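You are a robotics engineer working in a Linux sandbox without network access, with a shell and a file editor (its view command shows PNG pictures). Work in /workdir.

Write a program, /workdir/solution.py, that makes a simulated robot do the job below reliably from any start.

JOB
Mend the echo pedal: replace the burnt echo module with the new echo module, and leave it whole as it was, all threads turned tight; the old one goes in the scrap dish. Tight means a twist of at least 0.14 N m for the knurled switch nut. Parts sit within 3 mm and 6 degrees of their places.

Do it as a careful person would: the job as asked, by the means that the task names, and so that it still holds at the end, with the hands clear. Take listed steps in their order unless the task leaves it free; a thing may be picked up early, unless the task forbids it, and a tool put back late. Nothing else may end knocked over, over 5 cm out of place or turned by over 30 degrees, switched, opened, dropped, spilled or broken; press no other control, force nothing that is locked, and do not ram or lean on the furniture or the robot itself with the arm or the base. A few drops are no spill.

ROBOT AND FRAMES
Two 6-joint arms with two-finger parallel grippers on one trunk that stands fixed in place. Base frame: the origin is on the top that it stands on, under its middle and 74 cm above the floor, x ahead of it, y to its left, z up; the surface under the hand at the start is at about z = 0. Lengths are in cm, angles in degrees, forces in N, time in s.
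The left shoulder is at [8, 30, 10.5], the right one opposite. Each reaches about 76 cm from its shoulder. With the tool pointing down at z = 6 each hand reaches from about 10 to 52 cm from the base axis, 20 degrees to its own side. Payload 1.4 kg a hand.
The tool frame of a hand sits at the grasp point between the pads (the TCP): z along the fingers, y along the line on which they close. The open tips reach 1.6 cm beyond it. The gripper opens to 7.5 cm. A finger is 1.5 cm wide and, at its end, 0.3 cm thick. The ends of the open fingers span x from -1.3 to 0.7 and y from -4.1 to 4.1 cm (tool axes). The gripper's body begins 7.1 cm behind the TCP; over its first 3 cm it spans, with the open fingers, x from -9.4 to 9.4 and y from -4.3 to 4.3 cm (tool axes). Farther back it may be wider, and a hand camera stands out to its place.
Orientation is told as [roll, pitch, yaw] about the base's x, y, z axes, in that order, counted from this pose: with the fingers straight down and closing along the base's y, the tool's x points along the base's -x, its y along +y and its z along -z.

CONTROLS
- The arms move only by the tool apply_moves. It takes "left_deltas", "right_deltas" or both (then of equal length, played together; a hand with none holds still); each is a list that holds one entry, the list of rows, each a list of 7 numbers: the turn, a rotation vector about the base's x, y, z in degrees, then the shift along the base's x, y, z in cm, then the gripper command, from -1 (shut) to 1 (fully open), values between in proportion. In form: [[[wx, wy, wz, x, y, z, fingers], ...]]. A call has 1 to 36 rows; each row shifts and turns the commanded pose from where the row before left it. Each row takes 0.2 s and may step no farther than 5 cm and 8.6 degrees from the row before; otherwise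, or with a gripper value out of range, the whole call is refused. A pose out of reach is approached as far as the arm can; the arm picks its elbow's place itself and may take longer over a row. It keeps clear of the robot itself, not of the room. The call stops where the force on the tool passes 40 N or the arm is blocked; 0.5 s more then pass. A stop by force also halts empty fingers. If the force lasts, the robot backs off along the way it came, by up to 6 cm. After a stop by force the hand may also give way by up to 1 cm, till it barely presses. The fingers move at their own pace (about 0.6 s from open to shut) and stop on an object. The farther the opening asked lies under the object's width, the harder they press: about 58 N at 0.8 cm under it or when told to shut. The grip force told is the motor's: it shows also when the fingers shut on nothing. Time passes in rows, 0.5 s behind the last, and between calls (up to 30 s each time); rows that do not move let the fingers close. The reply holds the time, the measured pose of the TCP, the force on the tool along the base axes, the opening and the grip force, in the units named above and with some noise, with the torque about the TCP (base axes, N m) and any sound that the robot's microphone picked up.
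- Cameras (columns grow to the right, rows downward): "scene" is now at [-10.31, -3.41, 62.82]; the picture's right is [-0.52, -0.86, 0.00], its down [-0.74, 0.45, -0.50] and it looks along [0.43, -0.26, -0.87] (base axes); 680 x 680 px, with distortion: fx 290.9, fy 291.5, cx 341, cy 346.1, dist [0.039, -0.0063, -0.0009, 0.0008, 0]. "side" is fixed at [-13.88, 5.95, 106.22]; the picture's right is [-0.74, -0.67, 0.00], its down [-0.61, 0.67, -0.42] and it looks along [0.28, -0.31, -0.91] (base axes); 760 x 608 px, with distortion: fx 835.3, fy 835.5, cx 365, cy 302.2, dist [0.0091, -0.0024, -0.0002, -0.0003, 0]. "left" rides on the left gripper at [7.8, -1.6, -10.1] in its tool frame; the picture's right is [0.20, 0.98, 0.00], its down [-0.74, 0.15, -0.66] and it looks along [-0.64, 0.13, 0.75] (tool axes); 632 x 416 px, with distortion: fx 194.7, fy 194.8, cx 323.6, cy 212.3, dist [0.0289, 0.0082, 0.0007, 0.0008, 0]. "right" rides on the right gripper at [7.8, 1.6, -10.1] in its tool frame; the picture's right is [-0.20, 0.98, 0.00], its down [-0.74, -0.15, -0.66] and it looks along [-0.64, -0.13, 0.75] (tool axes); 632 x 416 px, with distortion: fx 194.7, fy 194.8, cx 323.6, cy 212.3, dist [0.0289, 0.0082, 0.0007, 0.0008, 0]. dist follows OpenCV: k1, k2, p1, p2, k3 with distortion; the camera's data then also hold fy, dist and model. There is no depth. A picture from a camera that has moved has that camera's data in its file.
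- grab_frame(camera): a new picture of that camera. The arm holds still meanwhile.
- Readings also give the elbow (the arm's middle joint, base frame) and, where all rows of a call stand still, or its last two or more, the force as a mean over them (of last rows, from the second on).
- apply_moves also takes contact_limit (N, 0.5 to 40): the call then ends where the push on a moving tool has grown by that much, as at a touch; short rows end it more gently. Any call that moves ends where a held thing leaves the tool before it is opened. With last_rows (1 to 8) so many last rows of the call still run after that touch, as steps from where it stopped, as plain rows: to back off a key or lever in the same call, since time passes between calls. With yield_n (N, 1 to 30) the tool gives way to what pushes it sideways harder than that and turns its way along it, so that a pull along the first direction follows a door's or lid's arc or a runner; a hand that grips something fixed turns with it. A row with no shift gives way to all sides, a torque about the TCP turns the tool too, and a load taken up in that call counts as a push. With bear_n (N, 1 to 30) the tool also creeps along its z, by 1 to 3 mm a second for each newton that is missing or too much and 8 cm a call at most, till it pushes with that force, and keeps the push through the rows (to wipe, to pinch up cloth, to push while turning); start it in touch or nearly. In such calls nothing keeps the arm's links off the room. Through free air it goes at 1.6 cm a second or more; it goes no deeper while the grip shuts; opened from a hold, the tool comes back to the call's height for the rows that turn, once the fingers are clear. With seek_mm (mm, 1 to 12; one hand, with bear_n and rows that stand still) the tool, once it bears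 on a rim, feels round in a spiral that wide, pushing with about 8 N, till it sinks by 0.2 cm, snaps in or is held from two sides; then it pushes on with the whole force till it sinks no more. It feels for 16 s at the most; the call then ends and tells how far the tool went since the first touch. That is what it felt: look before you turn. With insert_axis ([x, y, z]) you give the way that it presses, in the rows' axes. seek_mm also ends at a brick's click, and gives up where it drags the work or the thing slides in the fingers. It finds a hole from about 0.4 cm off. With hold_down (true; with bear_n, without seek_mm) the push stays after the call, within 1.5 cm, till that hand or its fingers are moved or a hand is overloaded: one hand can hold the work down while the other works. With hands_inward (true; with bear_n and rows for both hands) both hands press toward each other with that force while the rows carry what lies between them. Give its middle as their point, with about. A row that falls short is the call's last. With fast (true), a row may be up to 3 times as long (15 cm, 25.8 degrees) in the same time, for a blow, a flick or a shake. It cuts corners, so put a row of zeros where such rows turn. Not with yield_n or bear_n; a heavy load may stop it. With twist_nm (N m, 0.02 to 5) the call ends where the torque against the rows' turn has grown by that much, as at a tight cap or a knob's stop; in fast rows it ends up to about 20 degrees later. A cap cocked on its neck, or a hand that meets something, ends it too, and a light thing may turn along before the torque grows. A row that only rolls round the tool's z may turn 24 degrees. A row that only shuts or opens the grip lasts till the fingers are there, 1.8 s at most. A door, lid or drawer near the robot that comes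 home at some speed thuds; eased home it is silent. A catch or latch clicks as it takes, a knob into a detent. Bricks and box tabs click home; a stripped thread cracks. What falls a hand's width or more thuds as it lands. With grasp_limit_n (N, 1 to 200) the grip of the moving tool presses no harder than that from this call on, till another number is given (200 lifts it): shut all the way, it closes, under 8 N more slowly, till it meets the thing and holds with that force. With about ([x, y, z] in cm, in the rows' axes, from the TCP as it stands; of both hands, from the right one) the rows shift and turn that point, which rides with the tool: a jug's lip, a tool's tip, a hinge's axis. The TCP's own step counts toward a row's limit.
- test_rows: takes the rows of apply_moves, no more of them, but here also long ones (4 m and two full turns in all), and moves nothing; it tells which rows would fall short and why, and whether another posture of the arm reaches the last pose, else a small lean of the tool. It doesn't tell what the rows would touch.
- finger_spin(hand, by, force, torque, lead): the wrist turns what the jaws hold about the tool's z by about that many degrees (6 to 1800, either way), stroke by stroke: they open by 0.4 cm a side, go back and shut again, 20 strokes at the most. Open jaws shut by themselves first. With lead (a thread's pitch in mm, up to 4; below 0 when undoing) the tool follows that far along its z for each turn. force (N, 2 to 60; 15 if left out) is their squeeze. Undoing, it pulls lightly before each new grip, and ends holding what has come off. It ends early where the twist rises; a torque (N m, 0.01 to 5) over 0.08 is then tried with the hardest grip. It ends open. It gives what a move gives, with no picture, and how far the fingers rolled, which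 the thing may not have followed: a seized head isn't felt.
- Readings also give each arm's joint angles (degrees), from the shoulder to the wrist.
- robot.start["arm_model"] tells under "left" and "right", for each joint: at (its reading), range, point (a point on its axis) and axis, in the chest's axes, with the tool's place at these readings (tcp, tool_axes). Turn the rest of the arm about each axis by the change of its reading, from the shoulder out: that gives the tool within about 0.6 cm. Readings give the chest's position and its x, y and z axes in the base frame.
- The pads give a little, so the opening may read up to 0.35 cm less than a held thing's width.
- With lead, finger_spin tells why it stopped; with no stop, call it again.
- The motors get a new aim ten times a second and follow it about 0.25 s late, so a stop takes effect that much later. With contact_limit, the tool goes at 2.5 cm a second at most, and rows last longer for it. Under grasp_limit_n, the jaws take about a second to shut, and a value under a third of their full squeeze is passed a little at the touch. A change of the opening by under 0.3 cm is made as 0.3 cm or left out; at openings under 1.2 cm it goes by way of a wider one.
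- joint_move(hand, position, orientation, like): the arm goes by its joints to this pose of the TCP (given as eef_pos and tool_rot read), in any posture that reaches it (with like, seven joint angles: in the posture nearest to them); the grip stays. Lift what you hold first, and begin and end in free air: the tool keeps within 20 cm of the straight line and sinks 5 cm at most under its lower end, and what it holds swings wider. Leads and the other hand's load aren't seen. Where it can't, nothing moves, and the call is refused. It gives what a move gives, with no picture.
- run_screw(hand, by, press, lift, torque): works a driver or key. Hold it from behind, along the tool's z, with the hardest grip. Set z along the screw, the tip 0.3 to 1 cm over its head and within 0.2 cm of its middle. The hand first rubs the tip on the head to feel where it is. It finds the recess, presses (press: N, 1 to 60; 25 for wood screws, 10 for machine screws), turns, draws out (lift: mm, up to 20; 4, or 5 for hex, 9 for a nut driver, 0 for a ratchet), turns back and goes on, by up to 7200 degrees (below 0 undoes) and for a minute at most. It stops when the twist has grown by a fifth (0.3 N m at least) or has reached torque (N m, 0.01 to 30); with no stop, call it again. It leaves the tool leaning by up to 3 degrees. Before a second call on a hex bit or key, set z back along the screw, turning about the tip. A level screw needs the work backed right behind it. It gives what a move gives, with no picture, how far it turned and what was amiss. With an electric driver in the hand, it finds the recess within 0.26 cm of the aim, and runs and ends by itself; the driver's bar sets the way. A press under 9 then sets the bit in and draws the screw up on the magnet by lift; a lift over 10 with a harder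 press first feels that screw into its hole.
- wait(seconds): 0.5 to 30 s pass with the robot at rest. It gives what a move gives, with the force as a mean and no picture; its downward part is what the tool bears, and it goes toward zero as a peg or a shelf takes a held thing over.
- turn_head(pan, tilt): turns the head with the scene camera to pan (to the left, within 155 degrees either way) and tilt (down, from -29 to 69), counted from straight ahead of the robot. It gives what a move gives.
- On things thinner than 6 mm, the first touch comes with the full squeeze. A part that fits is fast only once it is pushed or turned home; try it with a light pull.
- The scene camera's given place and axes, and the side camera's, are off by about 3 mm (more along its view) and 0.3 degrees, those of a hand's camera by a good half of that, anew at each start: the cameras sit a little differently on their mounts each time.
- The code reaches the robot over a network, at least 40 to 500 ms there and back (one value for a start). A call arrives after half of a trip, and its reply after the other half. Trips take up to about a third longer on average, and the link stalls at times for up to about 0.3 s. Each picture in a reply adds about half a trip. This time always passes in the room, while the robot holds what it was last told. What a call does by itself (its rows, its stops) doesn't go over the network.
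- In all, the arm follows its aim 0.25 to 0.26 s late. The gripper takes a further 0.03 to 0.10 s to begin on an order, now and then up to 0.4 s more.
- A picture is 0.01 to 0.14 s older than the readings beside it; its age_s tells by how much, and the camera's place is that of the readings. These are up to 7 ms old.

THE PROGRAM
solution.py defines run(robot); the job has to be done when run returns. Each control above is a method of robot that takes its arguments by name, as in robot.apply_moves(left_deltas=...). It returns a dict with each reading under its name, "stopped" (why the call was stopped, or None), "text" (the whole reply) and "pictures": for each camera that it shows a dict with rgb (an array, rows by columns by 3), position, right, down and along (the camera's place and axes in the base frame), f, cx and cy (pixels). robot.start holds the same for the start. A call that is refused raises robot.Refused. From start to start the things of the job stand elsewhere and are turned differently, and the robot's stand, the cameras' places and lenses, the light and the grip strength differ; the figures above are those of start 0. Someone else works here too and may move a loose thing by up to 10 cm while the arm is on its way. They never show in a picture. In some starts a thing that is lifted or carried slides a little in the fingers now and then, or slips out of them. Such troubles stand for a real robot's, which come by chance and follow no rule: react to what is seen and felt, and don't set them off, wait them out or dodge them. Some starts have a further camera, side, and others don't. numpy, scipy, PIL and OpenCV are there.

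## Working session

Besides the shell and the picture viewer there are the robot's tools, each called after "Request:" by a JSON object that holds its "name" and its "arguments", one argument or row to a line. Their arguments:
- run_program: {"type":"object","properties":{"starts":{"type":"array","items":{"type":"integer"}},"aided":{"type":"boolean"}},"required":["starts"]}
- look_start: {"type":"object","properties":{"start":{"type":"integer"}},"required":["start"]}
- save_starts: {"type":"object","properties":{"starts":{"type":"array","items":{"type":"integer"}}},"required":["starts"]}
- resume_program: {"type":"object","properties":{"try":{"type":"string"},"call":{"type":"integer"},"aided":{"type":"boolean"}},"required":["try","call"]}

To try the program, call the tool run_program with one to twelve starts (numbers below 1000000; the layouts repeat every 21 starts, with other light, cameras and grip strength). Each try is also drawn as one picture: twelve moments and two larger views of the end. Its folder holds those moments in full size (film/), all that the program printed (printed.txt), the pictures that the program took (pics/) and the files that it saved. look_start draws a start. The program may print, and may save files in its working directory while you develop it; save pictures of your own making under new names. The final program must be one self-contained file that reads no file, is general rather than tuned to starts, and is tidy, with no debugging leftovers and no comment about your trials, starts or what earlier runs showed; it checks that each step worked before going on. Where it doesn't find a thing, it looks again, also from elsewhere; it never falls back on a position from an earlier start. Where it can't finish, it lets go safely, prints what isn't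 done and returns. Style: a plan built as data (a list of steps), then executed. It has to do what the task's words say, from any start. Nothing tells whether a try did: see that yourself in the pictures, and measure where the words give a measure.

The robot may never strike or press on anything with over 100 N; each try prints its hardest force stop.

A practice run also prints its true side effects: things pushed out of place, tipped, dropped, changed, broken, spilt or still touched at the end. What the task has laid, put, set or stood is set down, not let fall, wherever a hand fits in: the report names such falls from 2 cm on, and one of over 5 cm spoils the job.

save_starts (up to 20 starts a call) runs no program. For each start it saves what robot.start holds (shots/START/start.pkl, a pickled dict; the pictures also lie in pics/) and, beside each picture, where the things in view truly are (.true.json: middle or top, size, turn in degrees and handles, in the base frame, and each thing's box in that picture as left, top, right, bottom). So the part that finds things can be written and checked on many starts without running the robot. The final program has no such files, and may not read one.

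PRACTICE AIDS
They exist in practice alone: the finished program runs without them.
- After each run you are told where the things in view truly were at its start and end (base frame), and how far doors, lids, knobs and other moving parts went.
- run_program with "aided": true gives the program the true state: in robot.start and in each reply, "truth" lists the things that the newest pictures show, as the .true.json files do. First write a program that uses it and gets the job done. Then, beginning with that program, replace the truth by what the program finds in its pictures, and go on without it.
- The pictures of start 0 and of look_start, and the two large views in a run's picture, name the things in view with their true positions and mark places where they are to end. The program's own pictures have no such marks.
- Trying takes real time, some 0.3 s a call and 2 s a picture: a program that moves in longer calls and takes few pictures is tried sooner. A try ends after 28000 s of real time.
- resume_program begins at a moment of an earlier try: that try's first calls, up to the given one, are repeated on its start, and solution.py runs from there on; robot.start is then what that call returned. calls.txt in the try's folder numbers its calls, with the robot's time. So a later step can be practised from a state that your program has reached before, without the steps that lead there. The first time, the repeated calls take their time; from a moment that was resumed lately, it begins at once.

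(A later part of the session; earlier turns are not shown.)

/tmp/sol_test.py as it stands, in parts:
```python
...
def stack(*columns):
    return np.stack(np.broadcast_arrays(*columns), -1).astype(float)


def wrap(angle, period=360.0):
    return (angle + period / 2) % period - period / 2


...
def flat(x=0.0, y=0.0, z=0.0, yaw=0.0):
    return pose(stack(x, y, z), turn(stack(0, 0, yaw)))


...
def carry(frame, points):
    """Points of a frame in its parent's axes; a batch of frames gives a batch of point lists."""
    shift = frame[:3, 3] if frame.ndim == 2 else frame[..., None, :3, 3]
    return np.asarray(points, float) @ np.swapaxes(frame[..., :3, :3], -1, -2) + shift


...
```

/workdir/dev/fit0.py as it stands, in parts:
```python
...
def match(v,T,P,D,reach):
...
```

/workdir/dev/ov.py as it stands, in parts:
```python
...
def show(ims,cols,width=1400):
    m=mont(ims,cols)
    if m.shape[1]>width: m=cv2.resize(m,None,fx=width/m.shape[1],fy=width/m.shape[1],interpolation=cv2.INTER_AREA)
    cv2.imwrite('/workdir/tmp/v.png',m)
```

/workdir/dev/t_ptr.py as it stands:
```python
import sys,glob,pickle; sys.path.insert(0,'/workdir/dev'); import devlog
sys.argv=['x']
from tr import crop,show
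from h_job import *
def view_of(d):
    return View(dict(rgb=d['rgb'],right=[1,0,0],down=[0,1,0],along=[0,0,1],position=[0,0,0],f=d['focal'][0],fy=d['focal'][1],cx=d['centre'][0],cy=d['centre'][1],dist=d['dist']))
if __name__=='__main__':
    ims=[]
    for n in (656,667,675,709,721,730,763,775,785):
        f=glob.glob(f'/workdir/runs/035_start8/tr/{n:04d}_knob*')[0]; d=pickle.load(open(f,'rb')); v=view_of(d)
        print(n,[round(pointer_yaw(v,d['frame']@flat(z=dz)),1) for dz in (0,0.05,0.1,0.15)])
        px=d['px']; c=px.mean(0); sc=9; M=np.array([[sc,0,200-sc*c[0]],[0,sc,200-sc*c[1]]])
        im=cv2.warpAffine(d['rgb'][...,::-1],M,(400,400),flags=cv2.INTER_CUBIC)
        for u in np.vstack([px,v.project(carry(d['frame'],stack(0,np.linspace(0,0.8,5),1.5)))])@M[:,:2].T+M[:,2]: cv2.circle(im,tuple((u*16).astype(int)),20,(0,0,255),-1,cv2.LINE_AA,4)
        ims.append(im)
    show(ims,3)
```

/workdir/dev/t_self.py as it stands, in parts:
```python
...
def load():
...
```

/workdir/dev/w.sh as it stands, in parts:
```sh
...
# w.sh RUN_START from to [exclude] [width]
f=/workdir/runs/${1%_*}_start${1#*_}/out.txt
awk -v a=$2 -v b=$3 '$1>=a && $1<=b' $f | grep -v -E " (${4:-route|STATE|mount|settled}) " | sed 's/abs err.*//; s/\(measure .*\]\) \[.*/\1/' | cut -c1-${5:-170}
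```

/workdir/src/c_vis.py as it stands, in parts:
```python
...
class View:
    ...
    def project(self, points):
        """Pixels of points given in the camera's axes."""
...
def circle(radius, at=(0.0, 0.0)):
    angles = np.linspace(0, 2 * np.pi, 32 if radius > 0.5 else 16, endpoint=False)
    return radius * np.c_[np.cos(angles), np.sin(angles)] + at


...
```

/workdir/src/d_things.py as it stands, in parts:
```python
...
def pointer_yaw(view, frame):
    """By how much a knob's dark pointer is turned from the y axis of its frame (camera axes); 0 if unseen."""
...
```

```bash
cd /workdir; cat > dev/t_ptr2.py <<'E'
import sys,glob,pickle,re; sys.path.insert(0,'/workdir/dev'); import devlog
from t_ptr import *
def data(runs):
    out=[]
    for run in runs:
        last={}
        for l in open(run+'/out.txt'):
            w=l.split()
            if len(w)>4 and w[1]=='pointer': last[int(w[0])]=float(w[3])+float(w[4])
            m=re.match(r'(\d+)\s+TRUTH (observe|seat) knob (\d) believed \[(.*?)\] true \[(.*?)\] tilt (\d+)',l)
            if m and (int(m[1]) in last or m[2]=='seat'):
                n=int(m[1]); b=float(m[4].split()[-1]); t=float(m[5].split()[-1])
                d=pickle.load(open(glob.glob(f'{run}/tr/{n:04d}_knob*')[0],'rb'))
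                out.append((f'{run[-1]}:{n}{m[2][0]}{m[6]}',d,t-(b-last[n]) if m[2]=='observe' else t))
    return out
if __name__=='__main__':
    D=data(sorted(glob.glob('/workdir/runs/038_start[0379]'))); ims=[]
    for n,d,want in D:
        v=view_of(d); e=wrap(pointer_yaw(v,d['frame'])-want); eye=inv(d['frame'])[:3,3]
        print(n,f'{e:.0f}@{np.degrees(np.arctan2(eye[0],eye[1])):.0f}',end='  ')
        if abs(e)>3.5:
            px=d['px']; c=px.mean(0); sc=8; M=np.array([[sc,0,170-sc*c[0]],[0,sc,170-sc*c[1]]])
            im=cv2.warpAffine(d['rgb'][...,::-1],M,(340,340),flags=cv2.INTER_CUBIC)
            for u in np.vstack([px,v.project(carry(d['frame']@flat(yaw=want),stack(0,np.linspace(0,0.8,5),1.59)))])@M[:,:2].T+M[:,2]: cv2.circle(im,tuple((u*16).astype(int)),16,(0,0,255),-1,cv2.LINE_AA,4)
            cv2.putText(im,f'{n} {e:.0f}',(4,16),0,0.55,(0,255,255),2); ims.append(im)
    show(ims[::max(1,len(ims)//12)][:12],4)
E
python dev/t_ptr2.py
```

```text
0:650o6 -6@57  0:653o8 -6@56  0:656o8 -6@56  0:662o8 -7@56  0:666o9 -7@56  0:670s0 1@56  0:689o0 1@123  0:692o0 0@123  0:695o0 1@123  0:704o0 2@125  0:708s0 -1@125  0:721s0 -0@-175  0:736o1 -0@107  0:739o0 -0@110  0:741o1 -0@102  0:750o1 0@102  0:754s0 -0@102  0:767s0 -1@-152  0:786o0 0@-101  0:789o0 0@-102  0:792o1 1@-102  0:801o1 1@-101  0:805s0 -1@-101  0:819s0 -2@-136  3:650o1 -6@154  3:653o0 -5@150  3:656o0 -3@152  3:662o0 -6@152  3:665o0 -5@151  3:668o1 -6@151  3:674o1 -2@150  3:678s0 1@150  3:698o1 0@169  3:701o1 2@169  3:703o1 -0@170  3:708o0 1@169  3:713o1 0@169  3:717s0 1@168  3:730s0 -0@90  3:749o0 -0@128  3:752o0 0@127  3:755o0 -1@128  3:761o0 -0@127  3:764o0 1@126  3:769o0 0@127  3:773s0 0@126  3:787s0 1@103  3:804o1 1@96  3:807o0 0@96  3:810o0 1@92  3:816o0 1@92  3:822o1 -0@92  3:826s0 1@90  3:839s0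 11@152  7:710o1 -0@110  7:713o1 1@111  7:716o1 1@112  7:722o1 1@112  7:727o1 1@112  7:731s0 -1@111  7:745s0 -0@162  7:766o6 5@-85  7:769o7 7@-87  7:772o8 5@-86  7:777o8 5@-86  7:782o9 4@-86  7:786s0 -3@-84  7:805o3 0@-104  7:808o5 -4@-112  7:811o2 -3@-116  7:817o2 -3@-115  7:823o1 -3@-114  7:827s0 0@-112  7:840s0 -1@178  7:857o1 -3@-103  7:860o1 -3@-104  7:863o1 -4@-99  7:871o1 -3@-99  7:875s0 -0@-98  7:888s0 -0@-170  9:676o1 6@-72  9:679o6 7@-64  9:682o7 6@-64  9:690o7 7@-65  9:694s0 1@-66  9:709o7 0@160  9:712o8 1@157  9:715o8 1@158  9:719o8 1@157  9:724o9 1@159  9:728s0 1@159  9:740s0 -0@169  9:755o0 -2@-68  9:758o0 -1@-74  9:761o0 -2@-76  9:767o0 9@-65  9:802o6 3@-87  9:805o7 -1@-88  9:808o2 -1@-93  9:817o1 -2@-93  9:821s0 -1@-93  9:833s0 1@-178  9:852o8 5@-35  9:855o9 -2@-36  9:858o2 -1@-42  9:864o1 -2@-42  9:867o0 -1@-42  9:870o1 -1@-42  9:875o1 -2@-41  9:879s0 -1@-39  9:891s0 -2@-153  
```

View /workdir/tmp/v.png

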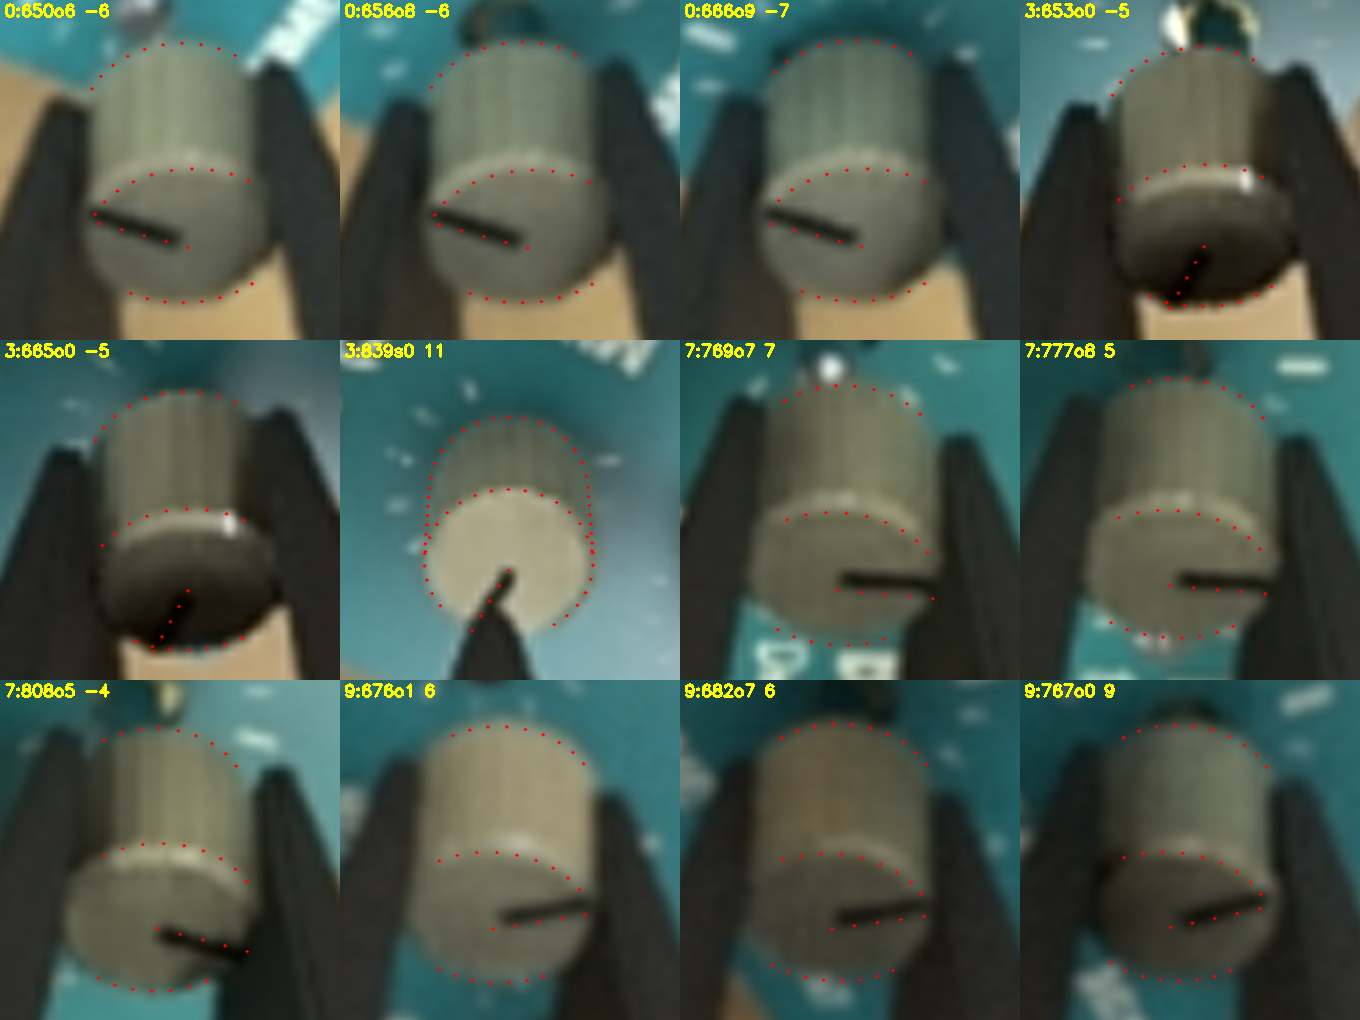

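```bash
cd /workdir; wc -l src/*.py; ls runs | tail -12; cat solution.py | head -40
```

```text
   94 src/a_geo.py
  133 src/b_arm.py
  301 src/c_vis.py
  156 src/d_things.py
  206 src/e_rig.py
  267 src/f_bench.py
  261 src/g_plan.py
  479 src/h_job.py
   66 src/i_run.py
 1963 total
035_start8
036_start0
036_start1
036_start3
037_start1
037_start4
038_start0
038_start1
038_start3
038_start5
038_start7
038_start9
import sys; sys.path.insert(0,'/workdir/dev')
import devrun
import i_run as M
def run(robot): devrun.play(robot,M,None,None)
```

```bash
cd /workdir; cat src/h_job.py
```

```text
from g_plan import *

# ---------------------------------------------------------------- the skills

HOVER = 3.5
LOOKOUTS = ((21, 28, 0), (19, 42, 30), (21, 14, -35))
RUB_FORCE, RUB_RADII = 2.5, (0.8, 0.9, 1.1, 0.8, 1.3, 1.0, 0.7, 1.3)
THREAD_PITCH, THREAD_LENGTH, NUT_OPENING = 0.1, 0.6, 3.5
SNUG_TWIST, TIGHT_TWIST = 0.18, 0.25


class Job:
    def __init__(self, robot):
        self.rig = Rig(robot)
        self.bench = Bench(self.rig)
        self.planner = Planner(self.bench)
        self.pedal, self.parts, self.frame_of = self.bench.pedal, self.bench.parts, self.bench.frame_of
        self.fixed_cameras = [name for name in ("scene", "side") if name in robot.start["pictures"]]

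    # moving

    def travel(self, hand, goal, opening=None):
        """Brings a hand through free air to a pose; the other one makes room unless it has a duty."""
        if self.rig.other(hand).duty is None:
            self.rest(self.rig.other(hand))
        self.go(hand, goal, hand.opening if opening is None else opening)

    def go(self, hand, goal, opening):
        way = self.planner.route(hand, goal, hand.width if hand.part else opening)
        if way is None:
            raise Trouble(f"no free way for the {hand.side} hand")
        hand.opening, hand.duty = opening, None
        hand.glide(way)

    def rest(self, hand):
        side = hand.link.outward
        self.go(hand, tool_at([*(hand.link.base[:2] + [13, 15 * side]), 15, 0, 0, 50 * side]), hand.opening)
        hand.duty = "rest"

    def withdraw(self):
        """Rests both hands, the one that is farther on its own side first."""
        for hand in sorted(self.rig.hands, key=lambda hand: -hand.tool[1, 3] * hand.link.outward):
            if hand.duty != "rest":
                self.rest(hand)

    # looking

    def look(self, hand):
        return Sight(self.rig, hand.side)

    def sights(self):
        """Pictures from ever new places."""
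        for name in [hand.side for hand in self.rig.hands if hand.duty is None] + self.fixed_cameras:
            yield Sight(self.rig, name)
        for x, y, spin in LOOKOUTS:
            for hand in [hand for hand in self.rig.hands if hand.duty != "hold"]:
                try:
                    self.travel(hand, tool_at([x, y * hand.link.outward, 13, 0, 0, spin * hand.link.outward]))
                except Trouble:
                    continue
                yield self.look(hand)
                yield Sight(self.rig, "scene")

    def find(self, *things):
        """Looks round until the places of the things are known."""
        sights = self.sights()
        while missing := [thing for thing in things if self.frame_of(thing) is None]:
            sight = next(sights, None)
            if sight is None:
                raise Trouble(f"the {missing[0].name} is not in sight")
            for thing in missing:
                self.bench.spot(sight, thing)

    def check(self, sight, thing):
        """Measures a thing anew and tells how far off it was; if it is not there, the step is given up."""
        before = self.frame_of(thing)
        if not self.bench.see(sight, thing):
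            if not thing.hand:
                self.bench.lose(thing)
            raise Trouble(f"the {thing.name} is not where it was")
        return norm(gap(self.frame_of(thing), before)[:3])

    def survey(self):
        bench = self.bench
        self.rig.call("turn_head", pan=0.0, tilt=69.0)
        sights = [Sight(self.rig, "scene")]
        bench.spot_leaflet(sights[0])
        bench.chart(sights)
        self.withdraw()
        sights.append(Sight(self.rig, "scene"))
        if bench.leaflet.frame is None:
            bench.spot_leaflet(sights[1])
        self.find(self.pedal, bench.spares, bench.scrap)
        bench.chart(sights)

    def calibrate(self, side):
        """Shows a hand the pedal from several sides, which tells the errors of its joints."""
        hand = next(hand for hand in self.rig.hands if hand.side == side)
        self.find(self.pedal)
        seen = 0
        for roll in (0, 55, -55):
            self.travel(hand, self.planner.overlook(hand, self.pedal, roll), 4.5)
            seen += self.bench.see(self.look(hand), self.pedal)
        if not seen:
            self.bench.lose(self.pedal)
            raise Trouble("the pedal is not where it seemed to be")

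    # pressing with shut fingers

    def press_on(self, hand, spot, force):
        """Presses down on the pedal with shut fingers; spot is their pose in its axes."""
        self.travel(hand, raised(self.frame_of(self.pedal) @ spot, HOVER + 0.5), 0.0)
        for height in (1.8, 0.4):
            if self.check(self.look(hand), self.pedal) > 2.0:
                raise Trouble("the pedal has been moved")
            hand.settle(raised(self.frame_of(self.pedal) @ spot, height), 0.1)
        hand.duty = "hold"
        if not hand.touch_down(0.4):
            raise Trouble("the fingers did not meet the pedal")
        hand.press(force)
        log("holding", hand.side, hand.force, gap(hand.tool, self.frame_of(self.pedal) @ spot))  # dev

    def let_up(self):
        for hand in self.rig.hands:
            if hand.duty == "hold":
                hand.duty = None
                hand.rise(2.5)

    # taking and setting down

    def take(self, part, hand, grasp, span):
        """Brings the fingers round a part, looking on the way, and shuts them."""
        self.travel(hand, raised(self.frame_of(part) @ grasp, HOVER), opening_for(part, span))
        if not part.seated:
            self.bench.attend(part, LOOSE_SPREAD)
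        for height in (1.5, 0.0, 0.0):
            if self.check(self.look(hand), self.pedal if part.seated else part) > 2.0:
                raise Trouble(f"the {part.name} has been moved")
            hand.settle(raised(self.frame_of(part) @ grasp, height), 0.06 if height == 0 else 0.12)
        self.shut(hand, part, span)
        self.bench.attach(part, hand, grasp)

    def shut(self, hand, part, span):
        hand.grip(0.0)
        log("shut", part.name, hand.width, span)  # dev
        if abs(hand.width + 0.12 - span) > 0.3:
            hand.grip(opening_for(part, span))
            raise Trouble(f"the fingers did not get hold of the {part.name}")

    def fetch(self, part, goal):
        """Gets a loose part into a hand that can bring it to goal; the table serves for a change of hands."""
        for _ in range(2):
            self.find(part)
            frames = [self.frame_of(part), goal]
            through = self.planner.grasp(part, frames)
            choice = through or self.planner.grasp(part, frames[:1])
            if choice is None:
                raise Trouble(f"no hand can take the {part.name}")
            self.take(part, *choice)
            part.hand.rise(2.5)
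            if through:
                return
            self.park(part.name, goal)
        raise Trouble(f"no hand can bring the {part.name} to its place")

    def let_go(self, part, seated=False):
        hand = part.hand
        hand.ease()
        self.bench.detach(part, seated)
        hand.grip(opening_for(part, hand.width))
        hand.rise(HOVER)

    def set_down(self, part, frame):
        hand = part.hand
        self.travel(hand, raised(frame @ inv(part.frame), 2.0))
        self.bench.see(self.look(hand), part)
        hand.settle(raised(frame @ inv(part.frame), 0.7), 0.15)
        if not hand.touch_down(0.7):
            raise Trouble(f"nothing bears the {part.name}")
        log("set down", part.name, gap(self.frame_of(part), frame))  # dev
        self.let_go(part)
        self.bench.attend(part, LOOSE_SPREAD)
        if not self.bench.see(self.look(hand), part):
            self.bench.lose(part)

    def park(self, name, next_place=None):
        """Sets a held part down on bare table."""
        part = self.parts[name]
        self.let_up()
        if part.hand:
            self.find(self.pedal)
            next_place = self.frame_of(self.pedal) @ part.seat if next_place is None else next_place
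            frame = self.planner.parking(part.hand, part, next_place)
            if frame is None:
                raise Trouble(f"no room to set the {name} down")
            self.set_down(part, frame)
        self.find(part)

    def discard(self, name):
        """Sets a part down in the scrap dish."""
        part, dish = self.parts[name], self.bench.scrap
        self.let_up()
        self.find(dish)
        if part.hand and self.planner.in_dish(part.hand, part, dish) is None:
            self.park(name, dish.frame)
        if not part.hand and not dish.holds(part.frame, 1.3):
            self.fetch(part, raised(dish.frame, DISH_FLOOR))
        if part.hand:
            self.travel(part.hand, raised(self.place_in(dish, part) @ inv(part.frame), 5.0))
            self.find_anew(dish)
            self.set_down(part, self.place_in(dish, part))
        self.find(part)
        if not dish.holds(part.frame, 1.3):
            raise Trouble(f"the {name} is not in the {dish.name}")

    def place_in(self, dish, part):
        frame = self.planner.in_dish(part.hand, part, dish)
        if frame is None:
            raise Trouble(f"the {part.hand.side} hand does not reach into the {dish.name}")
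        return frame

    def find_anew(self, thing):
        self.bench.lose(thing)
        self.find(thing)

    # taking the pedal apart

    def pull_off(self, name):
        """Pulls a part off its seat while the other hand holds the pedal down."""
        part = self.parts[name]
        if not part.seated:
            return
        self.find(self.pedal)
        hand, grasp, span, hold = self.planner.pull(part)
        self.press_on(self.rig.other(hand), hold, HOLD_FORCE)
        self.take(part, hand, grasp, span)
        start, self.rig.heard = hand.read, ""
        for step in (2.5, 1.2, 1.2, 1.2, 1.2):
            hand.shift((0, 0, step), int(step / 0.3))
            rise, lead = hand.read[2, 3] - start[2, 3], hand.command[2, 3] - hand.read[2, 3]
            log("pull", gap(hand.read, hand.command), rise, hand.force, hand.width)  # dev
            if rise > part.clear + 0.9 and ("pop" in self.rig.heard or lead < 1.8):
                hand.command = hand.read
                return
            if rise > part.clear + 1.6:
                break
        hand.shift(gap(start, hand.command), 14)
        self.let_go(part, True)
        self.confirm_seat(hand, part)
        raise Trouble(f"the {name} does not come off")

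    def nut_pose(self, yaw, lift=0.0):
        nut = self.parts["nut"]
        return raised(self.frame_of(nut) @ grasp_of(nut, yaw, 0.0)[0], lift)

    def ready_to_screw(self, nut, undo):
        """Holds the pedal and brings the other hand over the nut; gives it and the yaws of its strokes."""
        self.find(self.pedal)
        hand, low, high, hold = self.planner.screwing(nut)
        start, end = (low, high) if undo else (high, low)
        self.press_on(self.rig.other(hand), hold, HOLD_FORCE)
        self.travel(hand, self.nut_pose(start, HOVER), NUT_OPENING)
        self.confirm_seat(hand, nut)
        return hand, start, end

    def release_nut(self, hand):
        if hand.opening < NUT_OPENING:
            hand.ease()
            hand.grip(NUT_OPENING)

    def regrip_nut(self, hand, yaw):
        """Brings the open fingers to a yaw round the nut and shuts them."""
        nut = self.parts["nut"]
        self.release_nut(hand)
        hand.glide([self.nut_pose(yaw, 0.4)])
        self.confirm_seat(hand, nut)
        hand.settle(self.nut_pose(yaw), 0.1, 3)
        self.shut(hand, nut, nut.spans[0])

    def turn_nut(self, hand, start, end, **limits):
        yaws = np.linspace(start, end, int(abs(end - start) / 7.5) + 2)[1:]
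        stop = hand.follow([hand.aim(self.nut_pose(yaw, THREAD_PITCH * (yaw - start) / 360)) for yaw in yaws], **limits)
        log("stroke", self.parts["nut"].lift, stop, gap(hand.read, hand.command), hand.force, hand.moment, hand.width)  # dev
        return stop

    def lifts_freely(self, hand):
        """Tries with a light pull whether what the fingers grip comes along."""
        start = hand.read[2, 3]
        for pulled, needed in ((1.0, 0.3), (2.0, 1.15)):
            hand.shift((0, 0, 1.0), 4)
            log("lift test", hand.read[2, 3] - start)  # dev
            if hand.read[2, 3] - start < needed:
                hand.shift((0, 0, -pulled), 4)
                return False
        return True

    def unscrew(self, name):
        nut = self.parts[name]
        if not nut.seated:
            return
        hand, start, end = self.ready_to_screw(nut, True)
        for _ in range(int(2 * 360 * THREAD_LENGTH / THREAD_PITCH / (end - start))):
            self.regrip_nut(hand, start)
            self.turn_nut(hand, start, end)
            low = hand.read[2, 3]
            if nut.lift > THREAD_LENGTH - 0.25 and self.lifts_freely(hand):
                self.bench.reseat(nut, True, nut.lift + hand.read[2, 3] - low)
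                self.bench.attach(nut, hand, grasp_of(nut, end, 0.0)[0])
                hand.rise(1.2)
                return
        raise Trouble("the nut does not come off")

    def lift_off(self, name):
        part = self.parts[name]
        if not part.seated:
            return
        self.find(self.pedal)
        choice = self.planner.grasp(part, [self.frame_of(part)])
        if choice is None:
            raise Trouble(f"no hand can take the {name}")
        self.take(part, *choice)
        start = part.hand.tool
        for height in (0.8, 2.0, part.clear + 1.2):
            part.hand.settle(raised(start, height), 0.15, 2)

    # putting it together

    def over_seat(self, part, lift):
        """The tool's pose that holds a part over its seat."""
        return raised(self.frame_of(self.pedal) @ part.seat @ inv(part.frame), lift)

    def off_seat(self, part):
        return own_gap(self.frame_of(part), self.frame_of(self.pedal) @ part.seat)

    def observe(self, part, pedal_too):
        """Measures a held part and the pedal under it."""
        sight = self.look(part.hand)
        self.check(sight, part)
        if pedal_too and self.check(sight, self.pedal) > 2.0:
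            raise Trouble("the pedal has been moved")
        truth("observe", part)  # dev

    def confirm_seat(self, hand, part):
        """Makes sure that a part stands on its seat, and measures how high; gives the picture that shows it."""
        for _ in range(2):
            sight = self.look(hand)
            self.check(sight, self.pedal)
            if self.bench.gauge(sight, part):
                truth("seat", part)  # dev
                return sight
        self.bench.lose(part)
        raise Trouble(f"the {part.name} is not on its seat")

    def line_up(self, part):
        """Brings a held part just over its seat. A wide one hides the pedal, so it first waits beside it."""
        hand, above = part.hand, self.over_seat(part, part.clear + 1.3)
        beside = [flat(*self.frame_of(self.pedal)[:2, 1] * side) @ above for side in (-7, 7)]
        self.travel(hand, min(beside, key=lambda t: self.planner.strain(hand, t, hand.width)) if part.wide else above)
        self.observe(part, True)
        if part.wide:
            hand.glide([self.over_seat(part, part.clear + 1.3)], 1.2)
        for lift in (part.clear + 0.6, part.entry + 0.3):
            hand.settle(self.over_seat(part, lift), 0.06, 2)
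            self.observe(part, not part.wide)
        hand.settle(self.over_seat(part, part.entry + 0.3), 0.06, 2)

    def rub(self, part, radius):
        """Rubs a held part lightly on what bears it, in a spiral that narrows toward its seat."""
        hand, share = part.hand, np.arange(1, 37) / 36
        size, angles = np.minimum(9 * share, (1 - share) / 0.89), 28 * share + CHANCE.uniform(0, 2 * np.pi)
        spiral = flat(radius * size * np.cos(angles), radius * size * np.sin(angles), self.off_seat(part)[2],
                      2.5 * part.wide * size * np.sin(1.5 * angles))
        aims = hand.aim(self.frame_of(self.pedal) @ part.seat @ spiral @ inv(part.frame))
        hand.follow(hand.link.lead_for(aims, RUB_FORCE))

    def work_in(self, part, depth):
        """Lowers a held part to within depth of its seat, rubbing it over whatever stops it."""
        for radius in RUB_RADII:
            part.hand.touch_down(0.0)
            self.observe(part, not part.wide)
            off = self.off_seat(part)
            log("borne", off, part.hand.force)  # dev
            if norm(off[:2]) > 0.55:
                break
            if off[2] < depth:
                return
            self.rub(part, radius)
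        raise Trouble(f"the {part.name} does not go onto its seat")

    def fit(self, name, depth):
        """Sets a part on its seat, no higher than depth, and lets go of it."""
        part = self.parts[name]
        self.find(self.pedal)
        if part.fitted:
            return
        if not part.hand:
            self.fetch(part, self.frame_of(self.pedal) @ part.seat)
        hand, self.rig.heard = part.hand, ""
        self.check(self.look(hand), part)
        self.line_up(part)
        self.work_in(part, depth)
        self.let_go(part, True)
        askew = self.bench.askew(self.confirm_seat(hand, part), part)
        log("askew", askew)  # dev
        part.fitted = part.lift < depth + 0.15 and abs(askew) < 4.0
        if not part.fitted:
            raise Trouble(f"the {name} does not stand right on its seat")

    def plug_in(self, name, depth):
        """Fits a part and pushes on its top till it snaps home."""
        part = self.parts[name]
        if part.home:
            return
        self.fit(name, depth)
        hand, spot = self.planner.pushing(part)
        for force in PUSH_FORCES:
            self.press_on(hand, spot, force)
            self.let_up()
            self.confirm_seat(hand, part)
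            part.home = self.rig.heard.rfind("snap") > self.rig.heard.rfind("pop")
            if part.home:
                return
        part.fitted = False
        raise Trouble(f"the {name} does not snap home")

    def screw_on(self, name, depth):
        """Fits the nut, runs it down its thread and turns it tight."""
        nut, friction = self.parts[name], [0.12]
        if nut.home:
            return
        self.fit(name, depth)
        hand, start, end = self.ready_to_screw(nut, False)
        for _ in range(int(1.7 * 360 * THREAD_LENGTH / THREAD_PITCH / (start - end))):
            self.regrip_nut(hand, start)
            if not self.turn_nut(hand, start, end, twist_nm=SNUG_TWIST):
                friction.append(hand.moment[2])
                continue
            log("holder after stop", self.rig.other(hand).force)  # dev
            self.rig.other(hand).press(HOLD_FORCE)
            self.regrip_nut(hand, start)
            nut.home = self.twist_to(hand, start, np.median(friction) + TIGHT_TWIST)
            if nut.home:
                self.release_nut(hand)
                hand.rise(HOVER)
                self.confirm_seat(hand, nut)
                self.let_up()
                return
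        raise Trouble("the nut does not get tight")

    def twist_to(self, hand, start, twist):
        """Turns the nut on in small steps; tells whether the wrist came to bear a twist."""
        holder, felt = self.rig.other(hand), []
        held_at = holder.read
        for yaw in np.arange(start, start - 60, -5.0):
            self.turn_nut(hand, yaw, yaw - 5.0)
            log("holder", holder.force, gap(holder.read, held_at))  # dev
            felt.append(hand.moment[2])
            if len(felt) > 2 and np.mean(felt[-3:]) > twist:
                return True
            if norm(gap(holder.read, held_at)[:3]) > 0.8:
                raise Trouble("the pedal turns with the nut")
        return False

    # when a step has gone wrong

    def free(self, hand):
        """Takes a hand clear of what it touches."""
        if hand.duty != "rest":
            hand.ease()
            if hand.part and hand.width < hand.part.size.min() / 2:
                self.bench.lose(hand.part)
            if not hand.part and hand.opening < hand.width - 0.3:
                hand.grip(min(hand.width + 1.2, 7.5))
            hand.duty = None
            hand.rise(float(np.clip(7.5 - hand.beads()[:, 2].min(), 0.5, 6.0)))

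    def put_aside(self, hand):
        if hand.part:
            self.park(hand.part.name)
```

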